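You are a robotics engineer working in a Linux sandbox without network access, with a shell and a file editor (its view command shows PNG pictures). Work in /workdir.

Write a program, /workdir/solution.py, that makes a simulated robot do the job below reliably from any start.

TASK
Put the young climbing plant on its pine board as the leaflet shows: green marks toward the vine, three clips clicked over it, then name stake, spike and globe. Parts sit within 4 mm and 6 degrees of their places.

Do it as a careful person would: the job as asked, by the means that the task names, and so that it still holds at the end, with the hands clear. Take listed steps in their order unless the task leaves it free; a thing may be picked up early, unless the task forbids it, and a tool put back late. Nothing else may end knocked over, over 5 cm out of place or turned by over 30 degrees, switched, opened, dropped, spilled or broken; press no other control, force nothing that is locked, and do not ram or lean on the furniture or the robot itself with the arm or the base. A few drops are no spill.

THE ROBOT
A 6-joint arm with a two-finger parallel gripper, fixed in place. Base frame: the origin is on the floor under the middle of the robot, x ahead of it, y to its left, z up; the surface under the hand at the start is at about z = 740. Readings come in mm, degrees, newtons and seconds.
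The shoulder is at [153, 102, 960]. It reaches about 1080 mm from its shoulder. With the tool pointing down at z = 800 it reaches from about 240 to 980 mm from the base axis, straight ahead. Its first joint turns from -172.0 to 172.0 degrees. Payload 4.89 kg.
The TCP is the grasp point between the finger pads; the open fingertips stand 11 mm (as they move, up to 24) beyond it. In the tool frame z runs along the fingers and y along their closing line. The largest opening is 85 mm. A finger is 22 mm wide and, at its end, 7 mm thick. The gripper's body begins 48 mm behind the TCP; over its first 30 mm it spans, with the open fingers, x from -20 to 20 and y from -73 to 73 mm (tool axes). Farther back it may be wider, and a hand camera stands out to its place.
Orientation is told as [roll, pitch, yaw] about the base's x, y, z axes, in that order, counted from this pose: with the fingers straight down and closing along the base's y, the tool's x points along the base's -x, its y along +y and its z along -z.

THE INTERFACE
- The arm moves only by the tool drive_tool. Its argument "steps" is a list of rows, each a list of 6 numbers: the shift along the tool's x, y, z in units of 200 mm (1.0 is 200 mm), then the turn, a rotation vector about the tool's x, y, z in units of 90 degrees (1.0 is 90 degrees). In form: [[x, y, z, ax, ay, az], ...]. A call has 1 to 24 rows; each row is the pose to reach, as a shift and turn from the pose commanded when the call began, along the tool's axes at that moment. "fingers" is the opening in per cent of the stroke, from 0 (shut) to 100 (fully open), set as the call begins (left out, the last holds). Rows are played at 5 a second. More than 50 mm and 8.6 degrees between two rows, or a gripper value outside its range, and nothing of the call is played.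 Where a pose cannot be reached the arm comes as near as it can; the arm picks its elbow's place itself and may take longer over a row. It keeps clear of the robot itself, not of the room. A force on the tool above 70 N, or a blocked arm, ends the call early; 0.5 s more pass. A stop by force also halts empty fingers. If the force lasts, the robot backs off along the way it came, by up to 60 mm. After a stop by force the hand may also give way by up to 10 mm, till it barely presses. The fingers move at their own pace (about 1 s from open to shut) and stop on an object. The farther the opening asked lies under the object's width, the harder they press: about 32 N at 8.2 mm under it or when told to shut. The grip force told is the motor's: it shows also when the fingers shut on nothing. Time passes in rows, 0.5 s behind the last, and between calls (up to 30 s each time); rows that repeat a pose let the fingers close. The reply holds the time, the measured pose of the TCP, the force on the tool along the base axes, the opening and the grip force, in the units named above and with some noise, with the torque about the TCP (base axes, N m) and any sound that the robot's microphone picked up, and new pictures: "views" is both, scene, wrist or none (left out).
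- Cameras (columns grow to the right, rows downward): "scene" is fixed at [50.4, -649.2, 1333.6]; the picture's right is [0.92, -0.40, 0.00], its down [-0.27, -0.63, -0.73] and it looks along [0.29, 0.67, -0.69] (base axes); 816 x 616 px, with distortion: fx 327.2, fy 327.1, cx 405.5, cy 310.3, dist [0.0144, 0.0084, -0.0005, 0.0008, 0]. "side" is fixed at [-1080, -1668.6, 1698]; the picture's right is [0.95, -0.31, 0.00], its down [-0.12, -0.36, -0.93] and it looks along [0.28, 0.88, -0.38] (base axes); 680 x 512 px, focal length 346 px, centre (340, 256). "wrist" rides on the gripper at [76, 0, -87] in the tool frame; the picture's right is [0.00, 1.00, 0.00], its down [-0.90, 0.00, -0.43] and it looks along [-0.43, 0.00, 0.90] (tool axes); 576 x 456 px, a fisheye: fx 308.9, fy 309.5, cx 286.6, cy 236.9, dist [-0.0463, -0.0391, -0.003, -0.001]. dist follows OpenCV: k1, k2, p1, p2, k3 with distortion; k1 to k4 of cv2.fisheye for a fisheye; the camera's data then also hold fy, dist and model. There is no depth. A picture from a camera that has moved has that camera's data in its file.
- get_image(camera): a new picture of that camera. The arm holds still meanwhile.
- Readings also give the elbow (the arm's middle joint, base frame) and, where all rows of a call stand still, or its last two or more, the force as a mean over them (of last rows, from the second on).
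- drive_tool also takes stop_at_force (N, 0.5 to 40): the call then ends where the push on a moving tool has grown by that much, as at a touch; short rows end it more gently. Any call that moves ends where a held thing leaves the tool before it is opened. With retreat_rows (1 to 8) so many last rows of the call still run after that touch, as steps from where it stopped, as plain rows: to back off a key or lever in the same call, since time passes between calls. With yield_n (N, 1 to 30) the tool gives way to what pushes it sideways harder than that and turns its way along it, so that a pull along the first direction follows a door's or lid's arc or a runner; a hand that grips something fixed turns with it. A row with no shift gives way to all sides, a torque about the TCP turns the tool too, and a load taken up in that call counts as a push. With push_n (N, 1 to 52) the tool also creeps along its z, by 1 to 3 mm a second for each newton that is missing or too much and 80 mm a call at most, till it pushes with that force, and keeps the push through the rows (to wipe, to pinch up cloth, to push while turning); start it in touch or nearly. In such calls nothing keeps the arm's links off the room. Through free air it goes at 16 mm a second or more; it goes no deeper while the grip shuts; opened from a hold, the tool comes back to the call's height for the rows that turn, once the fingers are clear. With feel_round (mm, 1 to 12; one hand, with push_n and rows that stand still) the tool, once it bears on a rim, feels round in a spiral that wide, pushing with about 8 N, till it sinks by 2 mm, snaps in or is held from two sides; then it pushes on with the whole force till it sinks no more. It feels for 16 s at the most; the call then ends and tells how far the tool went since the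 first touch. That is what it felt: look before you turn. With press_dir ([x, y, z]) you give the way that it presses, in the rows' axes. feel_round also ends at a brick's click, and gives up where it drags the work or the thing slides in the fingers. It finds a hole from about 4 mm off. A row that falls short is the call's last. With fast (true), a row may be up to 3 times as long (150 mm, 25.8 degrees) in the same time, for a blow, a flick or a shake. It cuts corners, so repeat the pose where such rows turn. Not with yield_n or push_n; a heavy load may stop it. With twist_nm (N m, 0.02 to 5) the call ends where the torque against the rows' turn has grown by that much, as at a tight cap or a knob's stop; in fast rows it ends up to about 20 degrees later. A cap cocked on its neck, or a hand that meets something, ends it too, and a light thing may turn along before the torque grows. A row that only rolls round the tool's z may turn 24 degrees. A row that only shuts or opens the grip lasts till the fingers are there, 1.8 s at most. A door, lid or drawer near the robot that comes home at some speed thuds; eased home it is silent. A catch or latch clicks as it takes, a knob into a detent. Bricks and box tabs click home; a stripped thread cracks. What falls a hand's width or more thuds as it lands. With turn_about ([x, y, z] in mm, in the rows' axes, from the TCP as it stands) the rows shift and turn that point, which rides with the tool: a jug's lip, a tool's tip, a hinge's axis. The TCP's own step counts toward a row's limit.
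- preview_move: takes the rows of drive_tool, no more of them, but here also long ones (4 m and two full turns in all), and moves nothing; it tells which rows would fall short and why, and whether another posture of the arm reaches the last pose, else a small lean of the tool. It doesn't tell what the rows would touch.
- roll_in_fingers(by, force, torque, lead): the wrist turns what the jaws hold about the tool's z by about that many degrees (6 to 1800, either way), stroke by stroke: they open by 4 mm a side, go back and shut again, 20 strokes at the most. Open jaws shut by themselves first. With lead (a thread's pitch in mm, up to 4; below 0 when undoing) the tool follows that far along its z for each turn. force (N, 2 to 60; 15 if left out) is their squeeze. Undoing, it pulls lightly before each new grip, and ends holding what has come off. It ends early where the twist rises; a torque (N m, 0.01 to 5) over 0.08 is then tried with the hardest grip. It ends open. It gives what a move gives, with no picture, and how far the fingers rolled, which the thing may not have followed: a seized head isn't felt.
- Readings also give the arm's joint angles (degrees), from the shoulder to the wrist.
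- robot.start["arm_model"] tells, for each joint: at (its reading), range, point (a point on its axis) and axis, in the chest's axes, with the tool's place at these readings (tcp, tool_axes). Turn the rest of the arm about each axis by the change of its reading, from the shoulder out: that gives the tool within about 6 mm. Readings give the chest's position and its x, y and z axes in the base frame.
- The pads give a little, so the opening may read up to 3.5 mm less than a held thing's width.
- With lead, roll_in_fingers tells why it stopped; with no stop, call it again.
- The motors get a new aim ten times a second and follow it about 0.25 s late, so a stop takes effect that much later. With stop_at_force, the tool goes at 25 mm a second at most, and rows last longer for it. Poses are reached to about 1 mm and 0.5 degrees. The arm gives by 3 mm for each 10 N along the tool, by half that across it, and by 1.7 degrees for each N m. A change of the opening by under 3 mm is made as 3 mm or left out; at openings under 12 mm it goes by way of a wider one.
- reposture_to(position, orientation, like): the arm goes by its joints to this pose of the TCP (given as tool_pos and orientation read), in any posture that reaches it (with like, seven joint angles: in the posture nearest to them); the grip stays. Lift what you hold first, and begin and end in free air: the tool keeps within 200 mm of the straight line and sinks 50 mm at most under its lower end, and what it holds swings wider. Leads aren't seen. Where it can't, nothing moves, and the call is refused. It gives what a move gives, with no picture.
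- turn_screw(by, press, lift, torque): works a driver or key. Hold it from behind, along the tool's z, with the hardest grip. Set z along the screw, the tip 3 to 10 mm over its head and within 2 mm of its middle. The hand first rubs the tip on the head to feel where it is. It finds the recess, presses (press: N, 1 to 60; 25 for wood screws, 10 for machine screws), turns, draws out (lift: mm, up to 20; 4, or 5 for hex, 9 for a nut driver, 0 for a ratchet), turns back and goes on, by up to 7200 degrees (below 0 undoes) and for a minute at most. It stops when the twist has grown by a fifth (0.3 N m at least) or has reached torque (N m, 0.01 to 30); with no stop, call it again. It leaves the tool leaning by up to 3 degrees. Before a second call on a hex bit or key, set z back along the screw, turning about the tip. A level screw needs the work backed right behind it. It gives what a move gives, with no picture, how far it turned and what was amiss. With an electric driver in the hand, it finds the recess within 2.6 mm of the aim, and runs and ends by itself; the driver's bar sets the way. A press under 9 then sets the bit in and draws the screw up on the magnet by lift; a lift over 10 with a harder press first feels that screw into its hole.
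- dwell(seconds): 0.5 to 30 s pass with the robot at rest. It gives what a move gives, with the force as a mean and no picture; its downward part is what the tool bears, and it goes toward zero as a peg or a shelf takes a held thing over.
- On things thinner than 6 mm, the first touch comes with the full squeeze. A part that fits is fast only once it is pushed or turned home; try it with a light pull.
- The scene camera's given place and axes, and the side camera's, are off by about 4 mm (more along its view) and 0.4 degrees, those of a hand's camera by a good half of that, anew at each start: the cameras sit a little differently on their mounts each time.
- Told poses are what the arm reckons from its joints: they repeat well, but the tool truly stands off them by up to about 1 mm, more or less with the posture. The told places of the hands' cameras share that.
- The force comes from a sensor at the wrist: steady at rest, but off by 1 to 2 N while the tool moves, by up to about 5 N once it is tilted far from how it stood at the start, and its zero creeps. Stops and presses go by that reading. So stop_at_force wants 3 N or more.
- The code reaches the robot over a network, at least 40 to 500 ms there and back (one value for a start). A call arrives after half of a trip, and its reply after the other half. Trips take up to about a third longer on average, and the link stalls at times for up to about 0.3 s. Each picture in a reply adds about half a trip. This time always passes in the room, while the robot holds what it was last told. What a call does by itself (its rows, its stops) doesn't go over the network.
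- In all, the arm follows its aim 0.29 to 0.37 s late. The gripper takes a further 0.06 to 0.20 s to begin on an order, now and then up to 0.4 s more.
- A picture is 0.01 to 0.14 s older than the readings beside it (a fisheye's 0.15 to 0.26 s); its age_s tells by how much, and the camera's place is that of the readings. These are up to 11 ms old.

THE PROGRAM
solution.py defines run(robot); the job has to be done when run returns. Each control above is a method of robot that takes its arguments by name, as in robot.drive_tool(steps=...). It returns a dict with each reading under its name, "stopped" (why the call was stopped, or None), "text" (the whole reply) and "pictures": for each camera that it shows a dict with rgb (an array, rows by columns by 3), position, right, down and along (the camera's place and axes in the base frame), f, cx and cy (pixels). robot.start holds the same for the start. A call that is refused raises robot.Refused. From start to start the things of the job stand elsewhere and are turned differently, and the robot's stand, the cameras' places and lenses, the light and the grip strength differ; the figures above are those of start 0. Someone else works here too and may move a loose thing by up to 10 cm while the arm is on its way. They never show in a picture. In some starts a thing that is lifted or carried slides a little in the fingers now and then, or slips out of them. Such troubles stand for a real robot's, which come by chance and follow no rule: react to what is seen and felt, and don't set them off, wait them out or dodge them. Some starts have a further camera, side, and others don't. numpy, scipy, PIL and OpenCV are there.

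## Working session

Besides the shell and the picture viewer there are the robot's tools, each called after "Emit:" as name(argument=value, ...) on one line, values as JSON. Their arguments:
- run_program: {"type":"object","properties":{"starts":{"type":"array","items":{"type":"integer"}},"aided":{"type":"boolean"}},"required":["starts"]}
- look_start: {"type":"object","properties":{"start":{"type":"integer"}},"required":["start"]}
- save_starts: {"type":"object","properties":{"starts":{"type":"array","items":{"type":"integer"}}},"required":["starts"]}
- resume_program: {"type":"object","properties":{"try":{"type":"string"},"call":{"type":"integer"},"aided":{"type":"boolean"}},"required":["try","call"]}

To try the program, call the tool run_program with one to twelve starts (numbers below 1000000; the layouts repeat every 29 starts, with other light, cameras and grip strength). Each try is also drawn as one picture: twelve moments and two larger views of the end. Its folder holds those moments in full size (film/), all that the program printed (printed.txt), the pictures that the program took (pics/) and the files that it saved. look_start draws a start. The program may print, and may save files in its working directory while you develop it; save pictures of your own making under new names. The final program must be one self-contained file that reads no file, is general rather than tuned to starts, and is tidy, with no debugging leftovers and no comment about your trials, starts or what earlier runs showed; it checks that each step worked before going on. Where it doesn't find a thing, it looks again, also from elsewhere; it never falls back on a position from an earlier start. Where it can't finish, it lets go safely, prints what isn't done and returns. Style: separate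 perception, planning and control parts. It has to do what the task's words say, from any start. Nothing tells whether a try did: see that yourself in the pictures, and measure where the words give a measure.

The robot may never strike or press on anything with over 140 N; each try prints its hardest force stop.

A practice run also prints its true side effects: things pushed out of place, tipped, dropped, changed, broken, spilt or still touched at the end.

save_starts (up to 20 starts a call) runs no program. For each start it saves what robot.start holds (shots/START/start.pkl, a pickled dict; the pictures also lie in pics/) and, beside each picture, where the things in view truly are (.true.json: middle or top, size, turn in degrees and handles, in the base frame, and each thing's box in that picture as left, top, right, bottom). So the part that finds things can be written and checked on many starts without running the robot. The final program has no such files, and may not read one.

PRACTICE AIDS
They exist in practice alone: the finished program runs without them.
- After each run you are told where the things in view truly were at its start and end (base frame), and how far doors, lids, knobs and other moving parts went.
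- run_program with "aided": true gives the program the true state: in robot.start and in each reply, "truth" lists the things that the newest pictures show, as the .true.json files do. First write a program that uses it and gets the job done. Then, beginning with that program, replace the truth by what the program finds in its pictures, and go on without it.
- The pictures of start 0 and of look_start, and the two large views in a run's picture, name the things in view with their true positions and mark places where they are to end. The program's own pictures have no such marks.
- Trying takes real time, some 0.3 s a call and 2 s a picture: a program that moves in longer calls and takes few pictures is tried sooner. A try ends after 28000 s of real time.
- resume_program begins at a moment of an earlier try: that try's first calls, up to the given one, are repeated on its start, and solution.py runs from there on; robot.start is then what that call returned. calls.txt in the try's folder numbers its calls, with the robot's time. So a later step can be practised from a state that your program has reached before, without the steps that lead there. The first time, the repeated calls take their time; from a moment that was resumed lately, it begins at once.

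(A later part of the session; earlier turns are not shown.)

```bash
cd /workdir; cat src/36_volume* src/37_scene*
```

```text
# What a part looks like in any pose: a material, and points well inside the stretches that show it.
CORES = {
    "board": [("pale", mirrored([(0, 9, level) for level in range(12, 400, 20) if np.abs(np.subtract(NOTCHES, level)).min() > 10])),
              ("plastic", [(-6, side, notch) for notch in NOTCHES for side in (-6, 0, 6)])],
    "plant": [("dark", turned([(14, 12), (17, 30), (17, 45)], 4)),
              ("green", np.vstack([spaced(VINE[1:], 25.0)] + [line[[3, 5, 8]] * 0.7 + 0.3 * leaf_lines(leaf)[0][[3, 5, 8]]
                                                              for leaf in LEAVES for line in leaf_lines(leaf)[1:]]))],
    "clip": [("plastic", extruded(mirrored([(-19, 4, 0), (-11, 4, 0), (-5, 9, 0), (2, 14.5, 0), (11, 15, 0), (19, 15, 0)])[:, :2], -5, 5))],
    "stake": [("pale", mirrored([(0, 20, 85), (0, 20, 63), (0, 7, 85), (0, 7, 63)] + [(0, 3, z) for z in (50, 35, 20, 6)]))],
    "spike": [("clay", turned([(1, 4), (4, 20), (7, 40), (12, 60), (12, 75)], 4))],
    "globe": [("blue", turned([(3, 4), (3, 20), (3, 38), (12, 57), (19, 72), (12, 87)], 4))],
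}
# The materials of known things that may be mistaken for a material.
LOOKALIKES = {"pale": ("pale",), "dark": ("soil", "hole"), "clay": ("wall", "soil", "wood"), "blue": (),
              "green": ("green",), "plastic": ("green", "leaf")}
# Turns that leave a part's outline almost as it was.
FLIPS = {"board": [Pose((0, 0, 200), turn) @ Pose((0, 0, -200)) for turn in (rot_x(180), rot_y(180), rot_z(180))]}


class Volume:
    """A box of space, carved from several views into the spots that may hold a material."""

    def __init__(self, views, frame, low, high, things):
        self.views, self.frame, self.low, self.things = views, frame, np.array(low, float), things
        self.step = max(2.5, (np.prod(high - self.low) / 1.5e6) ** (1 / 3))
        axes = [np.arange(a, b + self.step, self.step, dtype=np.float32) for a, b in zip(low, high)]
        self.size = np.array([len(axis) for axis in axes])
        self.spots = np.stack(np.meshgrid(*axes, indexing="ij"), axis=-1).reshape(self.size[0], -1, 3)

    def carve(self, material):
        """The spots that at least two views show in a material and no view, or one of many, shows otherwise."""
        seen, shown = np.zeros((2,) + self.spots.shape[:2], np.uint8)
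        for view in self.views:
            eye = self.frame.inverse() @ view.pose
            local = (self.spots - eye.p.astype(np.float32)) @ eye.R.astype(np.float32)
            pixels = view.pixels(local)
            blur = 2 * round(0.5 * self.step * view.focal[0] / np.median(local[::8, ::8, 2])) + 1
            likeness = cv2.dilate(MATERIALS[material](*view.shade(view.rgb)).astype(np.float32), np.ones((blur, blur)))
            visible = np.linalg.norm(local, axis=-1) < view.read(view.free_depth(self.things, LOOKALIKES[material]), pixels)
            seen += visible
            shown += visible & (view.read(likeness, pixels) > 0.45)
        return ((shown >= 2) & (shown >= seen - (seen > 3)) & (self.spots[..., 2] > ground(self.spots) - self.step)).reshape(self.size)

    def guesses(self, kind, count):
        """Poses of a part that fit into the carved spots, with their scores, best first."""
        random = np.random.default_rng(0)
        solids = [self.carve(material) for material, _ in CORES[kind]]
        if not any(solid.any() for solid in solids):
            return []
        fields = [ndimage.distance_transform_edt(~solid, self.step).astype(np.float32) if solid.any() else None for solid in solids]
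        centre, reach = np.mean(CORES[kind][0][1], axis=0), SHAPES[kind].reach

        def costs(places, turns, cap):
            total = 0.0
            for field, (_, points) in zip(fields, CORES[kind]):
                if field is not None:
                    spots = places[:, None] + np.einsum("nij,kj->nki", turns, np.subtract(points, centre))
                    gaps = ndimage.map_coordinates(field, np.moveaxis(spots - self.low, -1, 0) / self.step, order=1, cval=cap)
                    total = total + np.minimum(gaps, cap).mean(axis=1) / cap / len(fields)
            return total

        seeds = [(random.choice(self.spots.reshape(-1, 3)[solid.ravel()], 25000), random.choice(np.subtract(points, centre), 25000))
                 for solid, (_, points) in zip(solids, CORES[kind]) if solid.any()]
        spots, anchors = map(np.vstack, zip(*seeds))
        turns = Rotation.random(len(spots), random).as_matrix()
        places = spots - np.einsum("nij,nj->ni", turns, anchors)
        for swing, keep in ((15, 1500), (12, 700), (9, 400), (7, 300), (5, 200), (4, 150), (3, 100), (2, 100)):
            cap = max(2.5 * self.step, reach * swing / 40)
            kept = np.argsort(costs(places, turns, cap))[:keep]
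            places, turns = places[kept], turns[kept]
            least = costs(places, turns, cap)
            for _ in range(10):
                other_places = places + random.normal(size=places.shape) * max(reach * swing / 250, 0.7)
                other_turns = Rotation.from_rotvec(random.normal(size=places.shape) * swing * 0.6, degrees=True).as_matrix() @ turns
                other = costs(other_places, other_turns, cap)
                better = other < least
                places[better], turns[better], least[better] = other_places[better], other_turns[better], other[better]
        options = []
        for k in np.argsort(least):
            pose = self.frame @ Pose(places[k], turns[k]) @ Pose(-centre)
            if len(options) < count and all(np.any(np.greater(pose.gap_to(other), (8, 12))) for _, other in options):
                options.append((1 - least[k], pose))
        return options + [(score, pose @ flip) for score, pose in options[:2] for flip in FLIPS.get(kind, [])]


# ======================================================================================
# Perception: what is believed of the parts
# ======================================================================================

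# The share of a part's edges that a picture has to show.
CONVINCING = {"pot": 0.55, "board": 0.5, "plant": 0.45, "clip": 0.55, "stake": 0.55, "spike": 0.55, "globe": 0.55}
FAINT = 0.38
# The share from which on a close look leaves no doubt.
CLEAR = {"pot": 0.0, "board": 0.8, "plant": 0.68, "clip": 0.8, "stake": 0.7, "spike": 0.75, "globe": 0.75}
# How far the filled pot, and each part in it, may stray along and about its own axes.
PLAY = {"pot": (0.4, 0.4, 0.4, 0.02, 0.02, 0.3),
        "board": (0.8, 0.8, 0.4, 0.8, 0.8, 0.6), "plant": (1.0, 1.0, 2.0, 1.0, 0.3, 4.0), "clip": (2.5, 1.0, 1.0, 2, 2, 3),
        "stake": (0.5, 0.5, 0.3, 0.7, 1.0, 2.0), "spike": (0.4, 0.4, 0.8, 0.7, 0.7, 0.01), "globe": (0.6, 0.6, 1.0, 1.5, 1.5, 0.01)}


def convincing(name, sighting):
    """Whether the newest view of a sighting bears it out."""
    return sighting.counts[-1] >= 12 and sighting.shares[-1] >= CONVINCING[kind_of(name)]


def unspun(pose):
    """The pose of a round part without the turn about its own axis, which can't be seen."""
    yaw = bearing(pose.R[:, 2])
    return Pose(pose.p, rot_z(yaw) @ rot_y(pose.tilt) @ rot_z(-yaw if pose.tilt < 30 else 0))


def tab_drop(view, clip, least, most):
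    """How far the end face of a clip's tab is seen below its place."""
    drops, merit = np.arange(least, most, 0.1), 1.0
    for edge in (7, -7):
        points = np.stack(np.broadcast_arrays(-21.0, np.linspace(-3.5, 3.5, 8)[:, None], edge - drops), axis=-1)
        above, below = (view.read(view.rgb, view.project(clip(points + side * Z))).mean(axis=0) + 14 for side in (0.3, -0.3))
        merit = merit * np.linalg.norm(np.log(above / below), axis=1)
    return drops[np.argmax(merit)]


class Scene:
    """The believed poses of the mat and the parts, and of the part in the hand."""

    def __init__(self):
        self.mat, self.leaflet = None, None
        self.poses, self.shares = {}, {}
        self.potted = []
        self.held, self.hold = None, None
        self.by_tab, self.level_hold = False, None

    @property
    def loose(self):
        return {name: pose for name, pose in self.poses.items() if name not in self.potted}

    def screens(self, *names):
        """The things that may hide the named parts."""
        things = [(SHAPES[kind_of(other)], pose) for other, pose in self.poses.items() if other not in names]
        return things + [(SHAPES["holders"], self.mat)]

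    def in_sight(self, name, eye, target):
        return not any(shape.hides(pose.local(eye), pose.local([target]))[0] for shape, pose in self.screens(name))

    def centre(self, name):
        return self.poses[name](SHAPES[kind_of(name)].centre)

    def landmark(self, name):
        """The point of a part that is best looked at."""
        return self.poses[name]({"pot": (0, 0, SOIL), "plant": (15, 0, 70)}.get(name, SHAPES[kind_of(name)].centre))

    def place(self, name, pose):
        """Notes a part's pose; it takes along what has been put into it."""
        for other in [other for other in self.potted if parent_of(other) == name]:
            self.place(other, pose @ self.poses[name].inverse() @ self.poses[other])
        if name in CLIPS and pose.tilt > 90:
            pose = pose @ Pose(R=rot_x(180))
        self.poses[name] = unspun(pose) if name in ROUND else pose

    def accept(self, name, sighting):
        self.place(name, sighting.pose)
        self.shares[name] = sighting.share

    def is_usual(self, name, pose):
        """Whether a pose is one of those in which a part usually rests."""
        local = self.mat.inverse() @ pose
        if name == "stake" and local.gap_to(STAKE_IN_HOLDER)[0] < 8:
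            return True
        return any(abs(local.p[2] - ground(local.p) - rest.p[2]) < 2.5 and abs(local.tilt - rest.tilt) < 4
                   for rest, _, _ in RESTS[kind_of(name)])

    def is_plain(self, name):
        """Whether a part is in the pot, or was last seen clearly and resting as usual."""
        return name in self.potted or self.shares[name] >= CLEAR[kind_of(name)] and self.is_usual(name, self.poses[name])

    def swap(self, one, other):
        for known in (self.poses, self.shares):
            known[one], known[other] = known[other], known[one]

    def lifted(self, name, hold, by_tab):
        self.held, self.hold = name, hold
        self.by_tab, self.level_hold = by_tab, None
        self.forget(name)

    def released(self, pose, potted=False):
        """Notes where the held part was let go; None where that is unknown."""
        if pose is not None:
            self.place(self.held, pose)
        self.potted += [self.held] * potted
        self.held, self.hold = None, None

    def forget(self, name):
        del self.poses[name]
        self.potted = [other for other in self.potted if other != name]

    def fit_mat(self, views, slack):
        freedom = (15, 15, 0.01, 0.01, 0.01, 2)
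        self.mat = fit_shape(SHAPES["mat"], views, self.mat, freedom, self.screens(), slack).pose

    def fit(self, name, views, guess, freedom, slack=4.0, frame=None):
        return fit_shape(SHAPES[kind_of(name)], views, guess, freedom, self.screens(name), slack, frame)

    def fit_resting(self, name, views, guess, slack=5.0):
        """Fits a part that rests on the bench, level if that explains the views, else at any slant."""
        kind = kind_of(name)
        pivot = Pose(guess.p if guess.tilt < 30 else guess(SHAPES[kind].centre))
        beside = (np.abs(self.mat.local(pivot.p)[:2]) - MAT_HALF).max()
        if guess.tilt > 30 or kind == "stake":
            best = self.fit(name, views, guess, (6, 6, 1.0, 3, 3, 8), slack, pivot)
        else:
            height = MAT_TOP - MAT_THICK * (beside > 0) + RESTS[kind][0][0].p[2]
            level = Pose.upright(*guess.p[:2], height, guess.yaw)
            if name == "pot" and self.potted:
                return self.fit_filled_pot(views, level, slack)
            best = self.fit(name, views, level, (8, 8, 0.4, 0.1, 0.1, 8), slack, Pose(level.p))
        odd = kind == "clip" and beside > -25 or not self.is_usual(name, guess)
        if name != "pot" and (odd or best.share < (0.65 if len(views) == 1 else CLEAR[kind])):
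            for start in (guess, best.pose):
                other = self.fit(name, views, start, (8, 8, 4, 10, 10, 8), slack, pivot)
                best = other if other.share > best.share + (0.02 if odd else 0.1) else best
        return best

    def fit_filled_pot(self, views, guess, slack):
        """Fits the pot together with what stands in it."""
        within = {name: self.poses["pot"].inverse() @ self.poses[name] for name in ["pot"] + self.potted}
        pieces = [(material, pose(corners)) for name, pose in within.items() for material, corners in PIECES[kind_of(name)]]
        return fit_shape(Shape(pieces), views, guess, (8, 8, 0.1, 0.02, 0.02, 8), self.screens(*within), slack)

    def track(self, name, views, slack=5.0):
        """Refits a part near its believed pose. False where the newest view doesn't show it there."""
        guess = self.poses[name]
        if name in self.potted:
            guess = guess if name == "plant" else seat_of(name, self.poses)
            sighting = self.fit(name, views, guess, PLAY[kind_of(name)], slack)
        elif name == "pot" and self.potted:
            steady = Pose.upright(*guess.p[:2], MAT_TOP, guess.yaw)
            sighting = self.fit(name, views, steady, PLAY["pot"], min(slack, 3.0))
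            if sighting.share < 0.75:
                moved = self.fit(name, views, self.fit_resting(name, views, guess, 7.0).pose, PLAY["pot"], 2.0)
                sighting = moved if moved.count > 60 and moved.share > sighting.share + 0.1 else sighting
        else:
            sighting = self.fit_resting(name, views, guess, slack)
        if not convincing(name, sighting):
            sighting = None if name in self.potted else self._second_opinion(name, views[-1], sighting)
        if sighting:
            self.accept(name, sighting)
        return sighting is not None

    def _second_opinion(self, name, view, sighting):
        """Upholds a doubtful sighting where the newest view alone agrees with it or, as in glare, shows nothing better."""
        if sighting.counts[-1] < 12:
            return None
        rival = self.fit(name, [view], sighting.pose, (10, 10, 0.5, 0.5, 0.5, 10), 10.0, Pose(sighting.pose.p))
        if convincing(name, rival) and np.all(np.less(rival.pose.gap_to(sighting.pose), (3, 4))):
            return rival
        return sighting if sighting.shares[-1] > max(FAINT, rival.share - 0.15) else None

    def find(self, name, views, near=None, doubt=0.1):
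        """Searches the whole bench, or the surroundings of a point, for a part; `doubt` raises the bar."""
        kind = kind_of(name)
        chart = Chart(views, self.mat, *self._area(name, near), 2.5)
        guesses = [(score, guess) for score, guess in chart.guesses(kind, 8 if kind == "clip" else 3) if score > 0.25]
        if kind == "stake":
            guesses.insert(0, (0.6, self.mat @ STAKE_IN_HOLDER))
        if name == "pot" and self.potted:
            guesses += [(score, Pose(guess.p, self.poses["pot"].R @ rot_z(turn)))
                        for score, guess in guesses for turn in (0, 10, -10, 22, -22)]
        return self._choose(name, guesses, lambda guess: self.fit_resting(name, views, guess, 7.0), CONVINCING[kind] + doubt)

    def find_fallen(self, name, views, near=None, bar=0.0):
        """Searches for a part that may lie in any way and on anything; its share has to beat `bar`."""
        kind = kind_of(name)
        middle, half = self._area(name, near)
        top = 420 if near is not None or kind in ("board", "plant") else 160
        volume = Volume(views, self.mat, np.append(middle - half, -MAT_THICK), np.append(middle + half, top), self.screens(name))

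        def fit(guess):
            return self.fit(name, views, guess, np.full(6, 8.0), 7.0, Pose(guess(SHAPES[kind].centre)))

        return self._choose(name, volume.guesses(kind, 8), fit, max(bar, 0.6), enough=2.0)

    def refind(self, name, views, near):
        """The pose near a point that explains several views best, be the part upright or fallen."""
        seen = name in self.poses and self.track(name, views) or self.find(name, views, near)
        share = self.shares[name] if seen else 0.0
        if name != "pot" and len(views) > 1 and share < CLEAR[kind_of(name)] + 0.05:
            return self.find_fallen(name, views, near, share + 0.04) or seen
        return seen

    def _area(self, name, near):
        """The middle and the half sides of the area to be searched, in the mat's frame."""
        if near is None:
            return np.array([20, 0]), np.array([260, 560])
        return self.mat.local(near)[:2], np.full(2, 140 + SHAPES[kind_of(name)].reach)

    def _choose(self, name, guesses, fit, bar, enough=1.5):
        """Accepts the best of the fitted guesses that shows enough of its edges, above the bench and at a free place."""
        best, found = 0.0, None
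        for score, guess in guesses:
            if best < min(enough, score + 1) and not self._taken(name, guess):
                sighting = fit(guess)
                points = self.mat.local(sighting.pose(BLOBS[kind_of(name)].points))
                sunk = points[np.all(np.abs(points[:, :2]) < np.add(MAT_HALF, 30), axis=1), 2].min(initial=0) < -MAT_THICK - 6
                if (sighting.count >= 15 and sighting.share >= bar and score + sighting.share > best
                        and not sunk and not self._taken(name, sighting.pose)):
                    best, found = score + sighting.share, sighting
        if found:
            self.accept(name, found)
        return found is not None

    def _taken(self, name, pose):
        """Whether another part is already known to be there."""
        centre = pose(SHAPES[kind_of(name)].centre)
        return any(np.linalg.norm(self.centre(other) - centre) < 18 for other in self.poses if other != name)

    def follow(self, view, but=None):
        """Looks for the small loose parts that are no longer where this view should show them."""
        for name in [name for name in self.loose if name != but and name in CLIPS + ROUND]:
            matches = Matches(view, SHAPES[kind_of(name)], self.poses[name], self.screens(name), 3)
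            near = np.linalg.norm(self.centre(name) - view.pose.p) < 400
            if near and matches.count >= 30 and matches.share() < 0.3 and not self.track(name, [view]):
                self.find(name, [view], self.centre(name), doubt=0.25)

    def weigh(self, view):
        """Refits the part in the hand, which may have slid."""
        self.hold = self._drooped_hold(view) if self.by_tab else self._fitted_hold(view)
        view.screens.append((SHAPES[kind_of(self.held)], view.tool @ self.hold))

    def _drooped_hold(self, view):
        """A clip that is held by its tab comes up level; after that it can only droop, round a line behind the tab."""
        if self.level_hold is None:
            self.level_hold = self.hold @ Pose(-tab_drop(view, view.tool @ self.hold, -1.0, 1.0) * Z)
        drop = max(tab_drop(view, view.tool @ self.level_hold, -1.0, 5.0) - 0.1, 0.0)
        return self.level_hold @ Pose(-1.85 * drop * Z, rot_y(3.0 * drop))

    def _fitted_hold(self, view):
        shape, guess = SHAPES[kind_of(self.held)], view.tool @ self.hold
        frame = view.tool @ Pose((0, 0, 14))

        def merit(sighting):
            slide = sighting.pose(guess.local(frame.p)) - frame.p
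            return sighting.share - 0.03 * flat(slide) - 0.012 * abs(slide[2]) - 0.005 * sighting.pose.gap_to(guess)[1]

        best = fit_shape(shape, [view], guess, np.ones(6), slack=0.0)
        near = fit_shape(shape, [view], guess, (1.0, 0.3, 1.0, 0.7, 1.0, 0.7), slack=2.5, frame=frame)
        best = near if near.share > best.share + (-0.02 if self.held == "globe" else 0.04) else best
        if best.share < 0.75:
            starts = [frame.nudged((0, 0, 0, 0, tilt, 0)) @ frame.inverse() @ guess for tilt in (0, -8, 8)]
            slid = max((fit_shape(shape, [view], start, (reach, 0.6, reach, 2, 12, 2), slack=9.0, frame=frame)
                        for start in starts for reach in (2.5, 8)), key=merit)
            best = slid if merit(slid) > merit(best) + 0.08 else best
        return view.tool.inverse() @ best.pose if convincing(self.held, best) else self.hold
```

```bash
cd /workdir; cat src/40_arm* src/45_world*
```

```text
# ======================================================================================
# Planning: the arm's kinematics and the hand's shape
# ======================================================================================

class Kinematics:
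    """Closed-form kinematics of the arm in its elbow-up posture."""

    UPPER, FORE, SIDE, WRIST, TOOL = 425.0, 392.1, 134.0, 100.0, 242.1
    LOW = np.array([-160.0, -80.0, 9.0, -55.0, 10.0, -170.0])
    HIGH = np.array([160.0, 100.0, 161.0, 268.0, 162.0, 170.0])
    RADII = np.array([85.0, 65.0, 50.0, 46.0, 46.0, 45.0])

    def __init__(self, start):
        self.hub = np.array(start["chest position"], float) + start["arm_model"]["point"][0]

    def joints(self, pose, give=0.0):
        """The joint angles for a pose of the TCP, or None where it is out of reach even with the limits widened by `give`."""
        along = pose.R[:, 2]
        wrist = pose.p - self.TOOL * along - self.hub
        if flat(wrist) < self.SIDE + 40 - give:
            return None
        q1 = bearing(wrist) - math.degrees(math.asin(self.SIDE / flat(wrist)))
        out, left = heading(q1), heading(q1 + 90)
        q5 = math.degrees(math.acos(np.clip(along @ left, -1, 1)))
        pitch = math.atan2(-(along @ out), -along[2])
        r = wrist @ out - self.WRIST * math.cos(pitch)
        h = wrist[2] + self.WRIST * math.sin(pitch)
        cosine = (r * r + h * h - self.UPPER ** 2 - self.FORE ** 2) / (2 * self.UPPER * self.FORE)
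        if abs(cosine) > 1 + give / 1000:
            return None
        cosine = min(cosine, 1.0)
        q3 = math.acos(cosine)
        q2 = math.atan2(r, h) - math.atan2(self.FORE * math.sin(q3), self.UPPER + self.FORE * cosine)
        pivot = out * math.cos(pitch) - Z * math.sin(pitch)
        q6 = math.atan2(pose.R[:, 1] @ pivot, -(pose.R[:, 0] @ pivot))
        q = np.array([q1, math.degrees(q2), math.degrees(q3), math.degrees(q2 + q3 - pitch), q5, math.degrees(q6)])
        return q if np.all(q >= self.LOW - give) and np.all(q <= self.HIGH + give) else None

    def _chain(self, q):
        out, left = heading(q[0]), heading(q[0] + 90)
        q2, q3, q4, q5 = np.radians(q[1:5])
        elbow = self.hub + self.UPPER * (out * math.sin(q2) + Z * math.cos(q2))
        fore = elbow + self.FORE * (out * math.sin(q2 + q3) + Z * math.cos(q2 + q3))
        pitch = q2 + q3 - q4
        pivot = out * math.cos(pitch) - Z * math.sin(pitch)
        along = -math.sin(q5) * (out * math.sin(pitch) + Z * math.cos(pitch)) + math.cos(q5) * left
        return left, elbow, fore, pivot, along, fore + self.SIDE * left + self.WRIST * pivot

    def pose(self, q):
        _, _, _, pivot, along, wrist = self._chain(q)
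        side = pivot[[1, 2, 0]] * along[[2, 0, 1]] - pivot[[2, 0, 1]] * along[[1, 2, 0]]
        return Pose(wrist + self.TOOL * along, np.array([-pivot, side, along]).T @ rot_z(q[5]))

    def links(self, q):
        """Capsules round the links: base, upper arm, forearm and the three of the wrist."""
        left, elbow, fore, pivot, along, wrist = self._chain(q)
        knuckle = fore + self.SIDE * left
        return Capsules([(self.hub - 260 * Z, self.hub + 20 * Z), (self.hub + 138 * left, elbow + 138 * left),
                         (elbow + 7 * left, fore + 7 * left), (fore - 15 * left, knuckle),
                         (knuckle - 25 * pivot, wrist), (wrist - 25 * along, wrist + 75 * along)], self.RADII)


class Capsules:
    """Line segments, each with a radius."""

    def __init__(self, ends, radii):
        self.ends, self.radii = np.array(ends), radii
        self.starts, self.runs = self.ends[:, 0], self.ends[:, 1] - self.ends[:, 0]
        self.squares = np.sum(self.runs ** 2, axis=1)

    def gaps(self, points):
        """How far each point lies outside each capsule."""
        along = points @ self.runs.T - np.sum(self.starts * self.runs, axis=1)
        share = np.minimum(np.maximum(along / self.squares, 0), 1)
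        direct = np.sum(points ** 2, axis=1)[:, None] - 2 * points @ self.starts.T + np.sum(self.starts ** 2, axis=1)
        return np.sqrt(np.abs(direct - share * (2 * along - share * self.squares))) - self.radii


class Prism:
    """A convex outline in a plane of the tool frame, drawn out to both sides of that plane."""

    def __init__(self, outline, across, half):
        outline = cv2.convexHull(np.array(outline, np.float32))[:, 0].astype(float)
        plane = [axis for axis in range(3) if axis != across]
        edges = np.roll(outline, -1, axis=0) - outline
        normals = unit(np.column_stack([edges[:, 1], -edges[:, 0]]))
        self.normals = np.zeros((len(outline), 3))
        self.normals[:, plane] = normals
        self.offsets = np.sum(normals * outline, axis=1)
        self.across, self.half = across, half
        self.corners = np.zeros((2, len(outline), 3))
        self.corners[:, :, plane] = outline
        self.corners[:, :, across] = [[-half], [half]]
        self.corners = self.corners.reshape(-1, 3)


def round_bar(a, b, radius):
    """The outline of a flat link with round ends."""
    turn = np.radians(np.arange(0, 360, 45) + 22.5)
    ring = 1.04 * radius * np.column_stack([np.cos(turn), np.sin(turn)])
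    return np.vstack([ring + a, ring + b])


class Hand:
    """The gripper and its camera as convex pieces in the tool frame, for one opening."""

    _known = {}

    def __init__(self, opening):
        half = opening / 2
        swing = math.asin((half - 5.7) / 57.5)
        self.tip = self.tip_at(opening)
        knuckle = np.array([half + 7.5, self.tip - 44.5])
        outer = knuckle + (18.0, -6.5)
        drive = math.radians(39.8 - 7.4) - swing
        crank = np.array([30.6 + 31.8 * math.cos(drive), -83.5 + 31.8 * math.sin(drive)])
        pad = [(half, self.tip), (half + 8, self.tip), (half + 14, self.tip - 7),
               (half + 14, self.tip - 38), (half, self.tip - 38)]
        finger = [(np.vstack([round_bar(knuckle, outer, 6.5), [(half + 8, self.tip - 16), (half + 14, self.tip - 16)]]), 13.5),
                  (round_bar(knuckle, (13.2, -77.5), 6.5), 19.5),
                  (round_bar(outer, crank, 7.0), 13.5),
                  (round_bar(crank, (30.6, -83.5), 7.0), 9.0)]
        self.pads = [Prism(np.array(pad) * (side, 1), 0, 11.0) for side in (-1, 1)]
        self.rest = [Prism(outline * (side, 1), 0, width) for outline, width in finger for side in (-1, 1)]
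        self.rest += [Prism([(-20, -50), (20, -50), (43, -78), (43, -100), (-43, -100), (-43, -78)], 0, 20.0),
                      Prism([(-20, -72), (20, -72), (38, -100), (38, -150), (-38, -150), (-38, -100)], 1, 27.0),
                      Prism([(-20, -72), (20, -72), (38, -100), (38, -150), (-38, -150), (-38, -100)], 0, 27.0),
                      Prism([(-57, -79), (-28, -79), (-28, -126), (-57, -126)], 1, 20.0),
                      Prism([(64, -95), (89, -81), (100, -104), (75, -118)], 1, 16.0),
                      Prism([(36, -117), (72, -101), (76, -111), (36, -128)], 1, 7.0)]
        self.camera = self.rest[-2]
        pieces = self.pads + self.rest
        self.normals = np.vstack([piece.normals for piece in pieces])
        self.offsets = np.concatenate([piece.offsets for piece in pieces])
        self.first = np.cumsum([0] + [len(piece.offsets) for piece in pieces[:-1]])
        self.across, self.halves = [piece.across for piece in pieces], np.array([piece.half for piece in pieces])
        self.pad_corners = np.vstack([piece.corners for piece in self.pads])
        self.corners = np.vstack([piece.corners for piece in pieces])
        self.tips = skin([piece.corners for piece in self.pads], 5.0)
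        self.in_view = [piece.corners for piece in self.pads + self.rest[:-2]]

    def shape(self):
        return Shape(coloured("hand", self.in_view))

    @staticmethod
    def tip_at(opening):
        """How far the fingertips stand beyond the TCP."""
        return -33.2 + math.sqrt(57.5 ** 2 - (opening / 2 - 5.7) ** 2)

    @classmethod
    def at(cls, opening):
        key = int(round(np.clip(opening, 0, 85)))
        if key not in cls._known:
            cls._known[key] = cls(key)
        return cls._known[key]

    def distance(self, points):
        """How far points lie outside the hand, never overrated."""
        beside = np.maximum.reduceat(self.normals @ points.T - self.offsets[:, None], self.first)
        above = np.abs(points.T[self.across]) - self.halves[:, None]
        return np.where((beside > 0) & (above > 0), np.sqrt(beside ** 2 + above ** 2), np.maximum(beside, above)).min(axis=0)


# ======================================================================================
# Planning: obstacles and paths
# ======================================================================================

STAND = (Blob(box_points((-95, -215, 780), (135, 120, 780), 25.0), 22.0)
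         .joined(Blob(spaced([(-88, -177, 800), (-88, -177, 1540)], 25.0), 32.0))
         .joined(Blob(box_points((-60, -230, 1530), (20, -150, 1530), 40.0), 70.0)))
BLIND_FLOOR = 1110.0
UNSEEN_FLOORS = {"plant": BLIND_FLOOR, "board": BLIND_FLOOR, "pot": 890.0, "globe": 855.0, "spike": 840.0}


class Planner:
    """Knows the obstacles, measures the room round the arm and finds paths."""

    FAR = 60.0

    def __init__(self, kinematics):
        self.kin = kinematics
        self.things = {"stand": STAND}
        self.floor = BLIND_FLOOR
        self.mat, self.leaflet = None, None
        self.load = None
        self.random = np.random.default_rng(0)

    def learn(self, scene):
        """Takes its obstacles and its load from the scene; keeps high while a tall part is unaccounted for."""
        self.mat, self.leaflet = scene.mat, scene.leaflet
        self.things = {name: BLOBS[kind_of(name)].placed(pose) for name, pose in scene.poses.items()}
        self.things["stand"] = STAND
        if scene.mat is not None:
            self.things.update({f"holder {k}": blob.placed(scene.mat) for k, blob in enumerate(HOLDER_BLOBS)})
        self.load = scene.held and BLOBS[kind_of(scene.held)].placed(scene.hold)
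        known = set(scene.poses) | {scene.held}
        self.floor = max([MAT_TOP] + [floor for name, floor in UNSEEN_FLOORS.items() if name not in known])

    def supposing(self, load=None, **things):
        """A planner with another load, and with things added or, where given as None, taken away."""
        other = copy.copy(self)
        other.load = load
        other.things = {name: blob for name, blob in {**self.things, **things}.items() if blob is not None}
        return other

    def room(self, pose, opening, ignore=(), q=None, plenty=FAR):
        """The least gap, up to `plenty`, between arm, hand or load and the rest; hand and load may touch what is ignored."""
        q = self.kin.joints(pose) if q is None else q
        if q is None:
            return -math.inf
        hand, links = Hand.at(opening), self.kin.links(q)
        corners = pose(hand.corners)
        load = self.load and self.load.placed(pose)
        least = min(self._room_from_self(links, corners, load, plenty),
                    (links.ends[2:, :, 2].min(axis=1) - links.radii[2:]).min() - self.floor,
                    self._room_from_back(links.ends[2:].reshape(-1, 3)) - 50,
                    self._room_from_back(np.vstack([corners, load.points]) if load else corners))
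        if "floor" not in ignore:
            lowest = np.vstack([pose(hand.tips), load.points]) if load else pose(hand.tips)
            least = min(least, corners[len(hand.pad_corners):, 2].min() - self.floor, self._height(lowest))
            if "pot" in self.things and "pot" not in ignore:
                x, y, z = self.things["pot"].frame.local(lowest).T
                least = min(least, z[np.hypot(x, y) < POT_RADIUS - 12].min(initial=math.inf) - SOIL)
        middle = pose((15, 0, -70))
        centres = np.array([thing.centre for thing in self.things.values()])
        reaches = np.array([thing.reach for thing in self.things.values()])
        from_arm = links.gaps(centres)[:, 1:].min(axis=1) - reaches
        from_hand = np.linalg.norm(centres - middle, axis=1) - reaches - 115
        from_load = np.linalg.norm(centres - load.centre, axis=1) - reaches - load.reach if load else reaches + self.FAR
        for (name, thing), *bounds in zip(self.things.items(), from_arm, from_hand, from_load):
            if bounds[0] < least:
                least = thing.least(lambda points: links.gaps(points)[:, 1:].min(axis=1), least)
            if bounds[1] < least and name not in ignore:
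                least = thing.least(lambda points: hand.distance(pose.local(points)), least)
            if bounds[2] < least and name not in ignore:
                least = load.least(thing.distance, least)
        return least

    def _height(self, points):
        """How far the lowest of some points is above the mat, or above the bench beside it."""
        if self.floor > MAT_TOP or points[:, 2].min() > MAT_TOP + self.FAR:
            return points[:, 2].min() - self.floor
        local = self.mat.local(points)
        return (local[:, 2] + np.clip((np.abs(local[:, :2]) - MAT_HALF).max(axis=1) - 2, 0, MAT_THICK)).min()

    def _room_from_back(self, points):
        """The gap to the leaflet, which may stand anywhere behind the mat till it is seen, and to the wall and its shelf."""
        if self.mat is None:
            return math.inf
        depth, side, height = (self.leaflet or self.mat @ Pose((185, 0, -MAT_THICK))).local(points).T
        leaflet = np.max([0.58 * height - 0.81 * depth - 3, height - 285, np.abs(side) - (235 if self.leaflet else math.inf)], axis=0)
        depth, _, height = self.mat.local(points).T
        return min(leaflet.min(), np.maximum(250 - depth, 700 - height).min(), 410 - depth.max())

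    @staticmethod
    def _room_from_self(links, corners, load, plenty):
        """The gap from hand, wrist and load to the base and the long links."""
        gaps = [links.gaps(corners)[:, :3].min(), links.gaps(links.ends[4:].reshape(-1, 3))[:, :2].min() - 46]
        if load:
            gaps.append(load.least(lambda points: links.gaps(points)[:, :5].min(axis=1), plenty))
        return min(min(gaps) + 10, plenty)

    def room_along(self, poses, opening, ignore=(), enough=-math.inf):
        """The least room on straight lines through the poses; gives up once it is under `enough`."""
        least = self.FAR
        for a, b in zip(poses, poses[1:]):
            for pose in [a] + a.steps_to(b, 6):
                least = self.room(pose, opening, ignore, plenty=least)
                if least < enough:
                    return least
        return least

    def path(self, start, goal, opening, margin=22.0):
        """Poses from start to goal that keep clear of everything, each with its room, or None."""
        qa, qb = self.kin.joints(start, give=20), self.kin.joints(goal)
        if qa is None or qb is None:
            return None
        ends = [(start, self.room(start, opening, q=qa)), (goal, self.room(goal, opening))]

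        def clear(q):
            pose = self.kin.pose(q)
            wanted = min([margin] + [0.8 * room - 1 + 0.1 * np.linalg.norm(pose.p - end.p) for end, room in ends])
            return pose.R[2, 2] < 0.3 and self.room(pose, opening, q=q, plenty=wanted) >= wanted

        def free(a, b):
            count = self._steps(a, b, 14.0)
            order = sorted(range(1, count + 1), key=lambda k: -(k & -k))
            return all(clear(a + (b - a) * k / count) for k in order)

        corners = [qa, qb] if free(qa, qb) else self._detour(qa, qb, clear, free)
        if corners is None:
            return None
        dense = []
        for a, b in zip(corners, corners[1:]):
            count = self._steps(a, b, 5.0)
            dense += [a + (b - a) * k / count for k in range(1, count + 1)]
        return self._paced(start, dense, opening)

    def _steps(self, a, b, length):
        sweep = np.abs(b - a) @ (13.0, 12.0, 9.0, 5.0, 4.5, 2.0)
        shift, turn = self.kin.pose(a).gap_to(self.kin.pose(b))
        return max(1, math.ceil(max(0.35 * sweep, shift + 2.5 * turn) / length))

    def _detour(self, qa, qb, clear, free):
        """Grows a tree from each end till they meet, then cuts corners."""
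        trees = [[(qa, None)], [(qb, None)]]
        weights = np.array([3.0, 3.0, 2.0, 1.0, 1.0, 0.5])

        def trace(tree, index):
            return [] if index is None else trace(tree, tree[index][1]) + [tree[index][0]]

        for attempt in range(1500):
            spread = np.array([12.0, 14.0, 16.0, 20.0, 20.0, 20.0]) * (0.4 + attempt / 250)
            side = attempt % 2
            share = self.random.random() ** 2
            q = qa + (qb - qa) * (1 - share if side else share) + spread * self.random.normal(size=6)
            if np.any(q < self.kin.LOW) or np.any(q > self.kin.HIGH) or not clear(q):
                continue
            links = []
            for tree in trees:
                nearest = sorted(range(len(tree)), key=lambda k: np.linalg.norm((tree[k][0] - q) * weights))
                links.append(next((k for k in nearest[:2] if free(tree[k][0], q)), None))
            if None not in links:
                corners = trace(trees[0], links[0]) + [q] + trace(trees[1], links[1])[::-1]
                return self._shortened(corners, free)
            for tree, link in zip(trees, links):
                if link is not None:
                    tree.append((q, link))
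        return None

    @staticmethod
    def _shortened(corners, free):
        for _ in range(3):
            k = 1
            while k < len(corners) - 1:
                before, after = corners[k - 1], corners[k + 1]
                pulled = 0.6 * corners[k] + 0.2 * (before + after)
                if free(before, after):
                    del corners[k]
                    continue
                if free(before, pulled) and free(pulled, after):
                    corners[k] = pulled
                k += 1
        return corners

    def _paced(self, start, dense, opening):
        """Thins a dense path out to rows: long ones in the open, short ones near things."""
        rows, last, previous, pace = [], start, None, 1.0
        for k, q in enumerate(dense):
            pose = self.kin.pose(q)
            if k % 3 == 0:
                pace = max(self.room(pose, opening, q=q, plenty=45) / 45, 0.3)
            shift, turn = last.gap_to(pose)
            if previous is not None and (shift > 45 * pace or turn > 8 * pace):
                rows.append(previous)
                last = previous
            previous = pose
        return rows + [previous]
```

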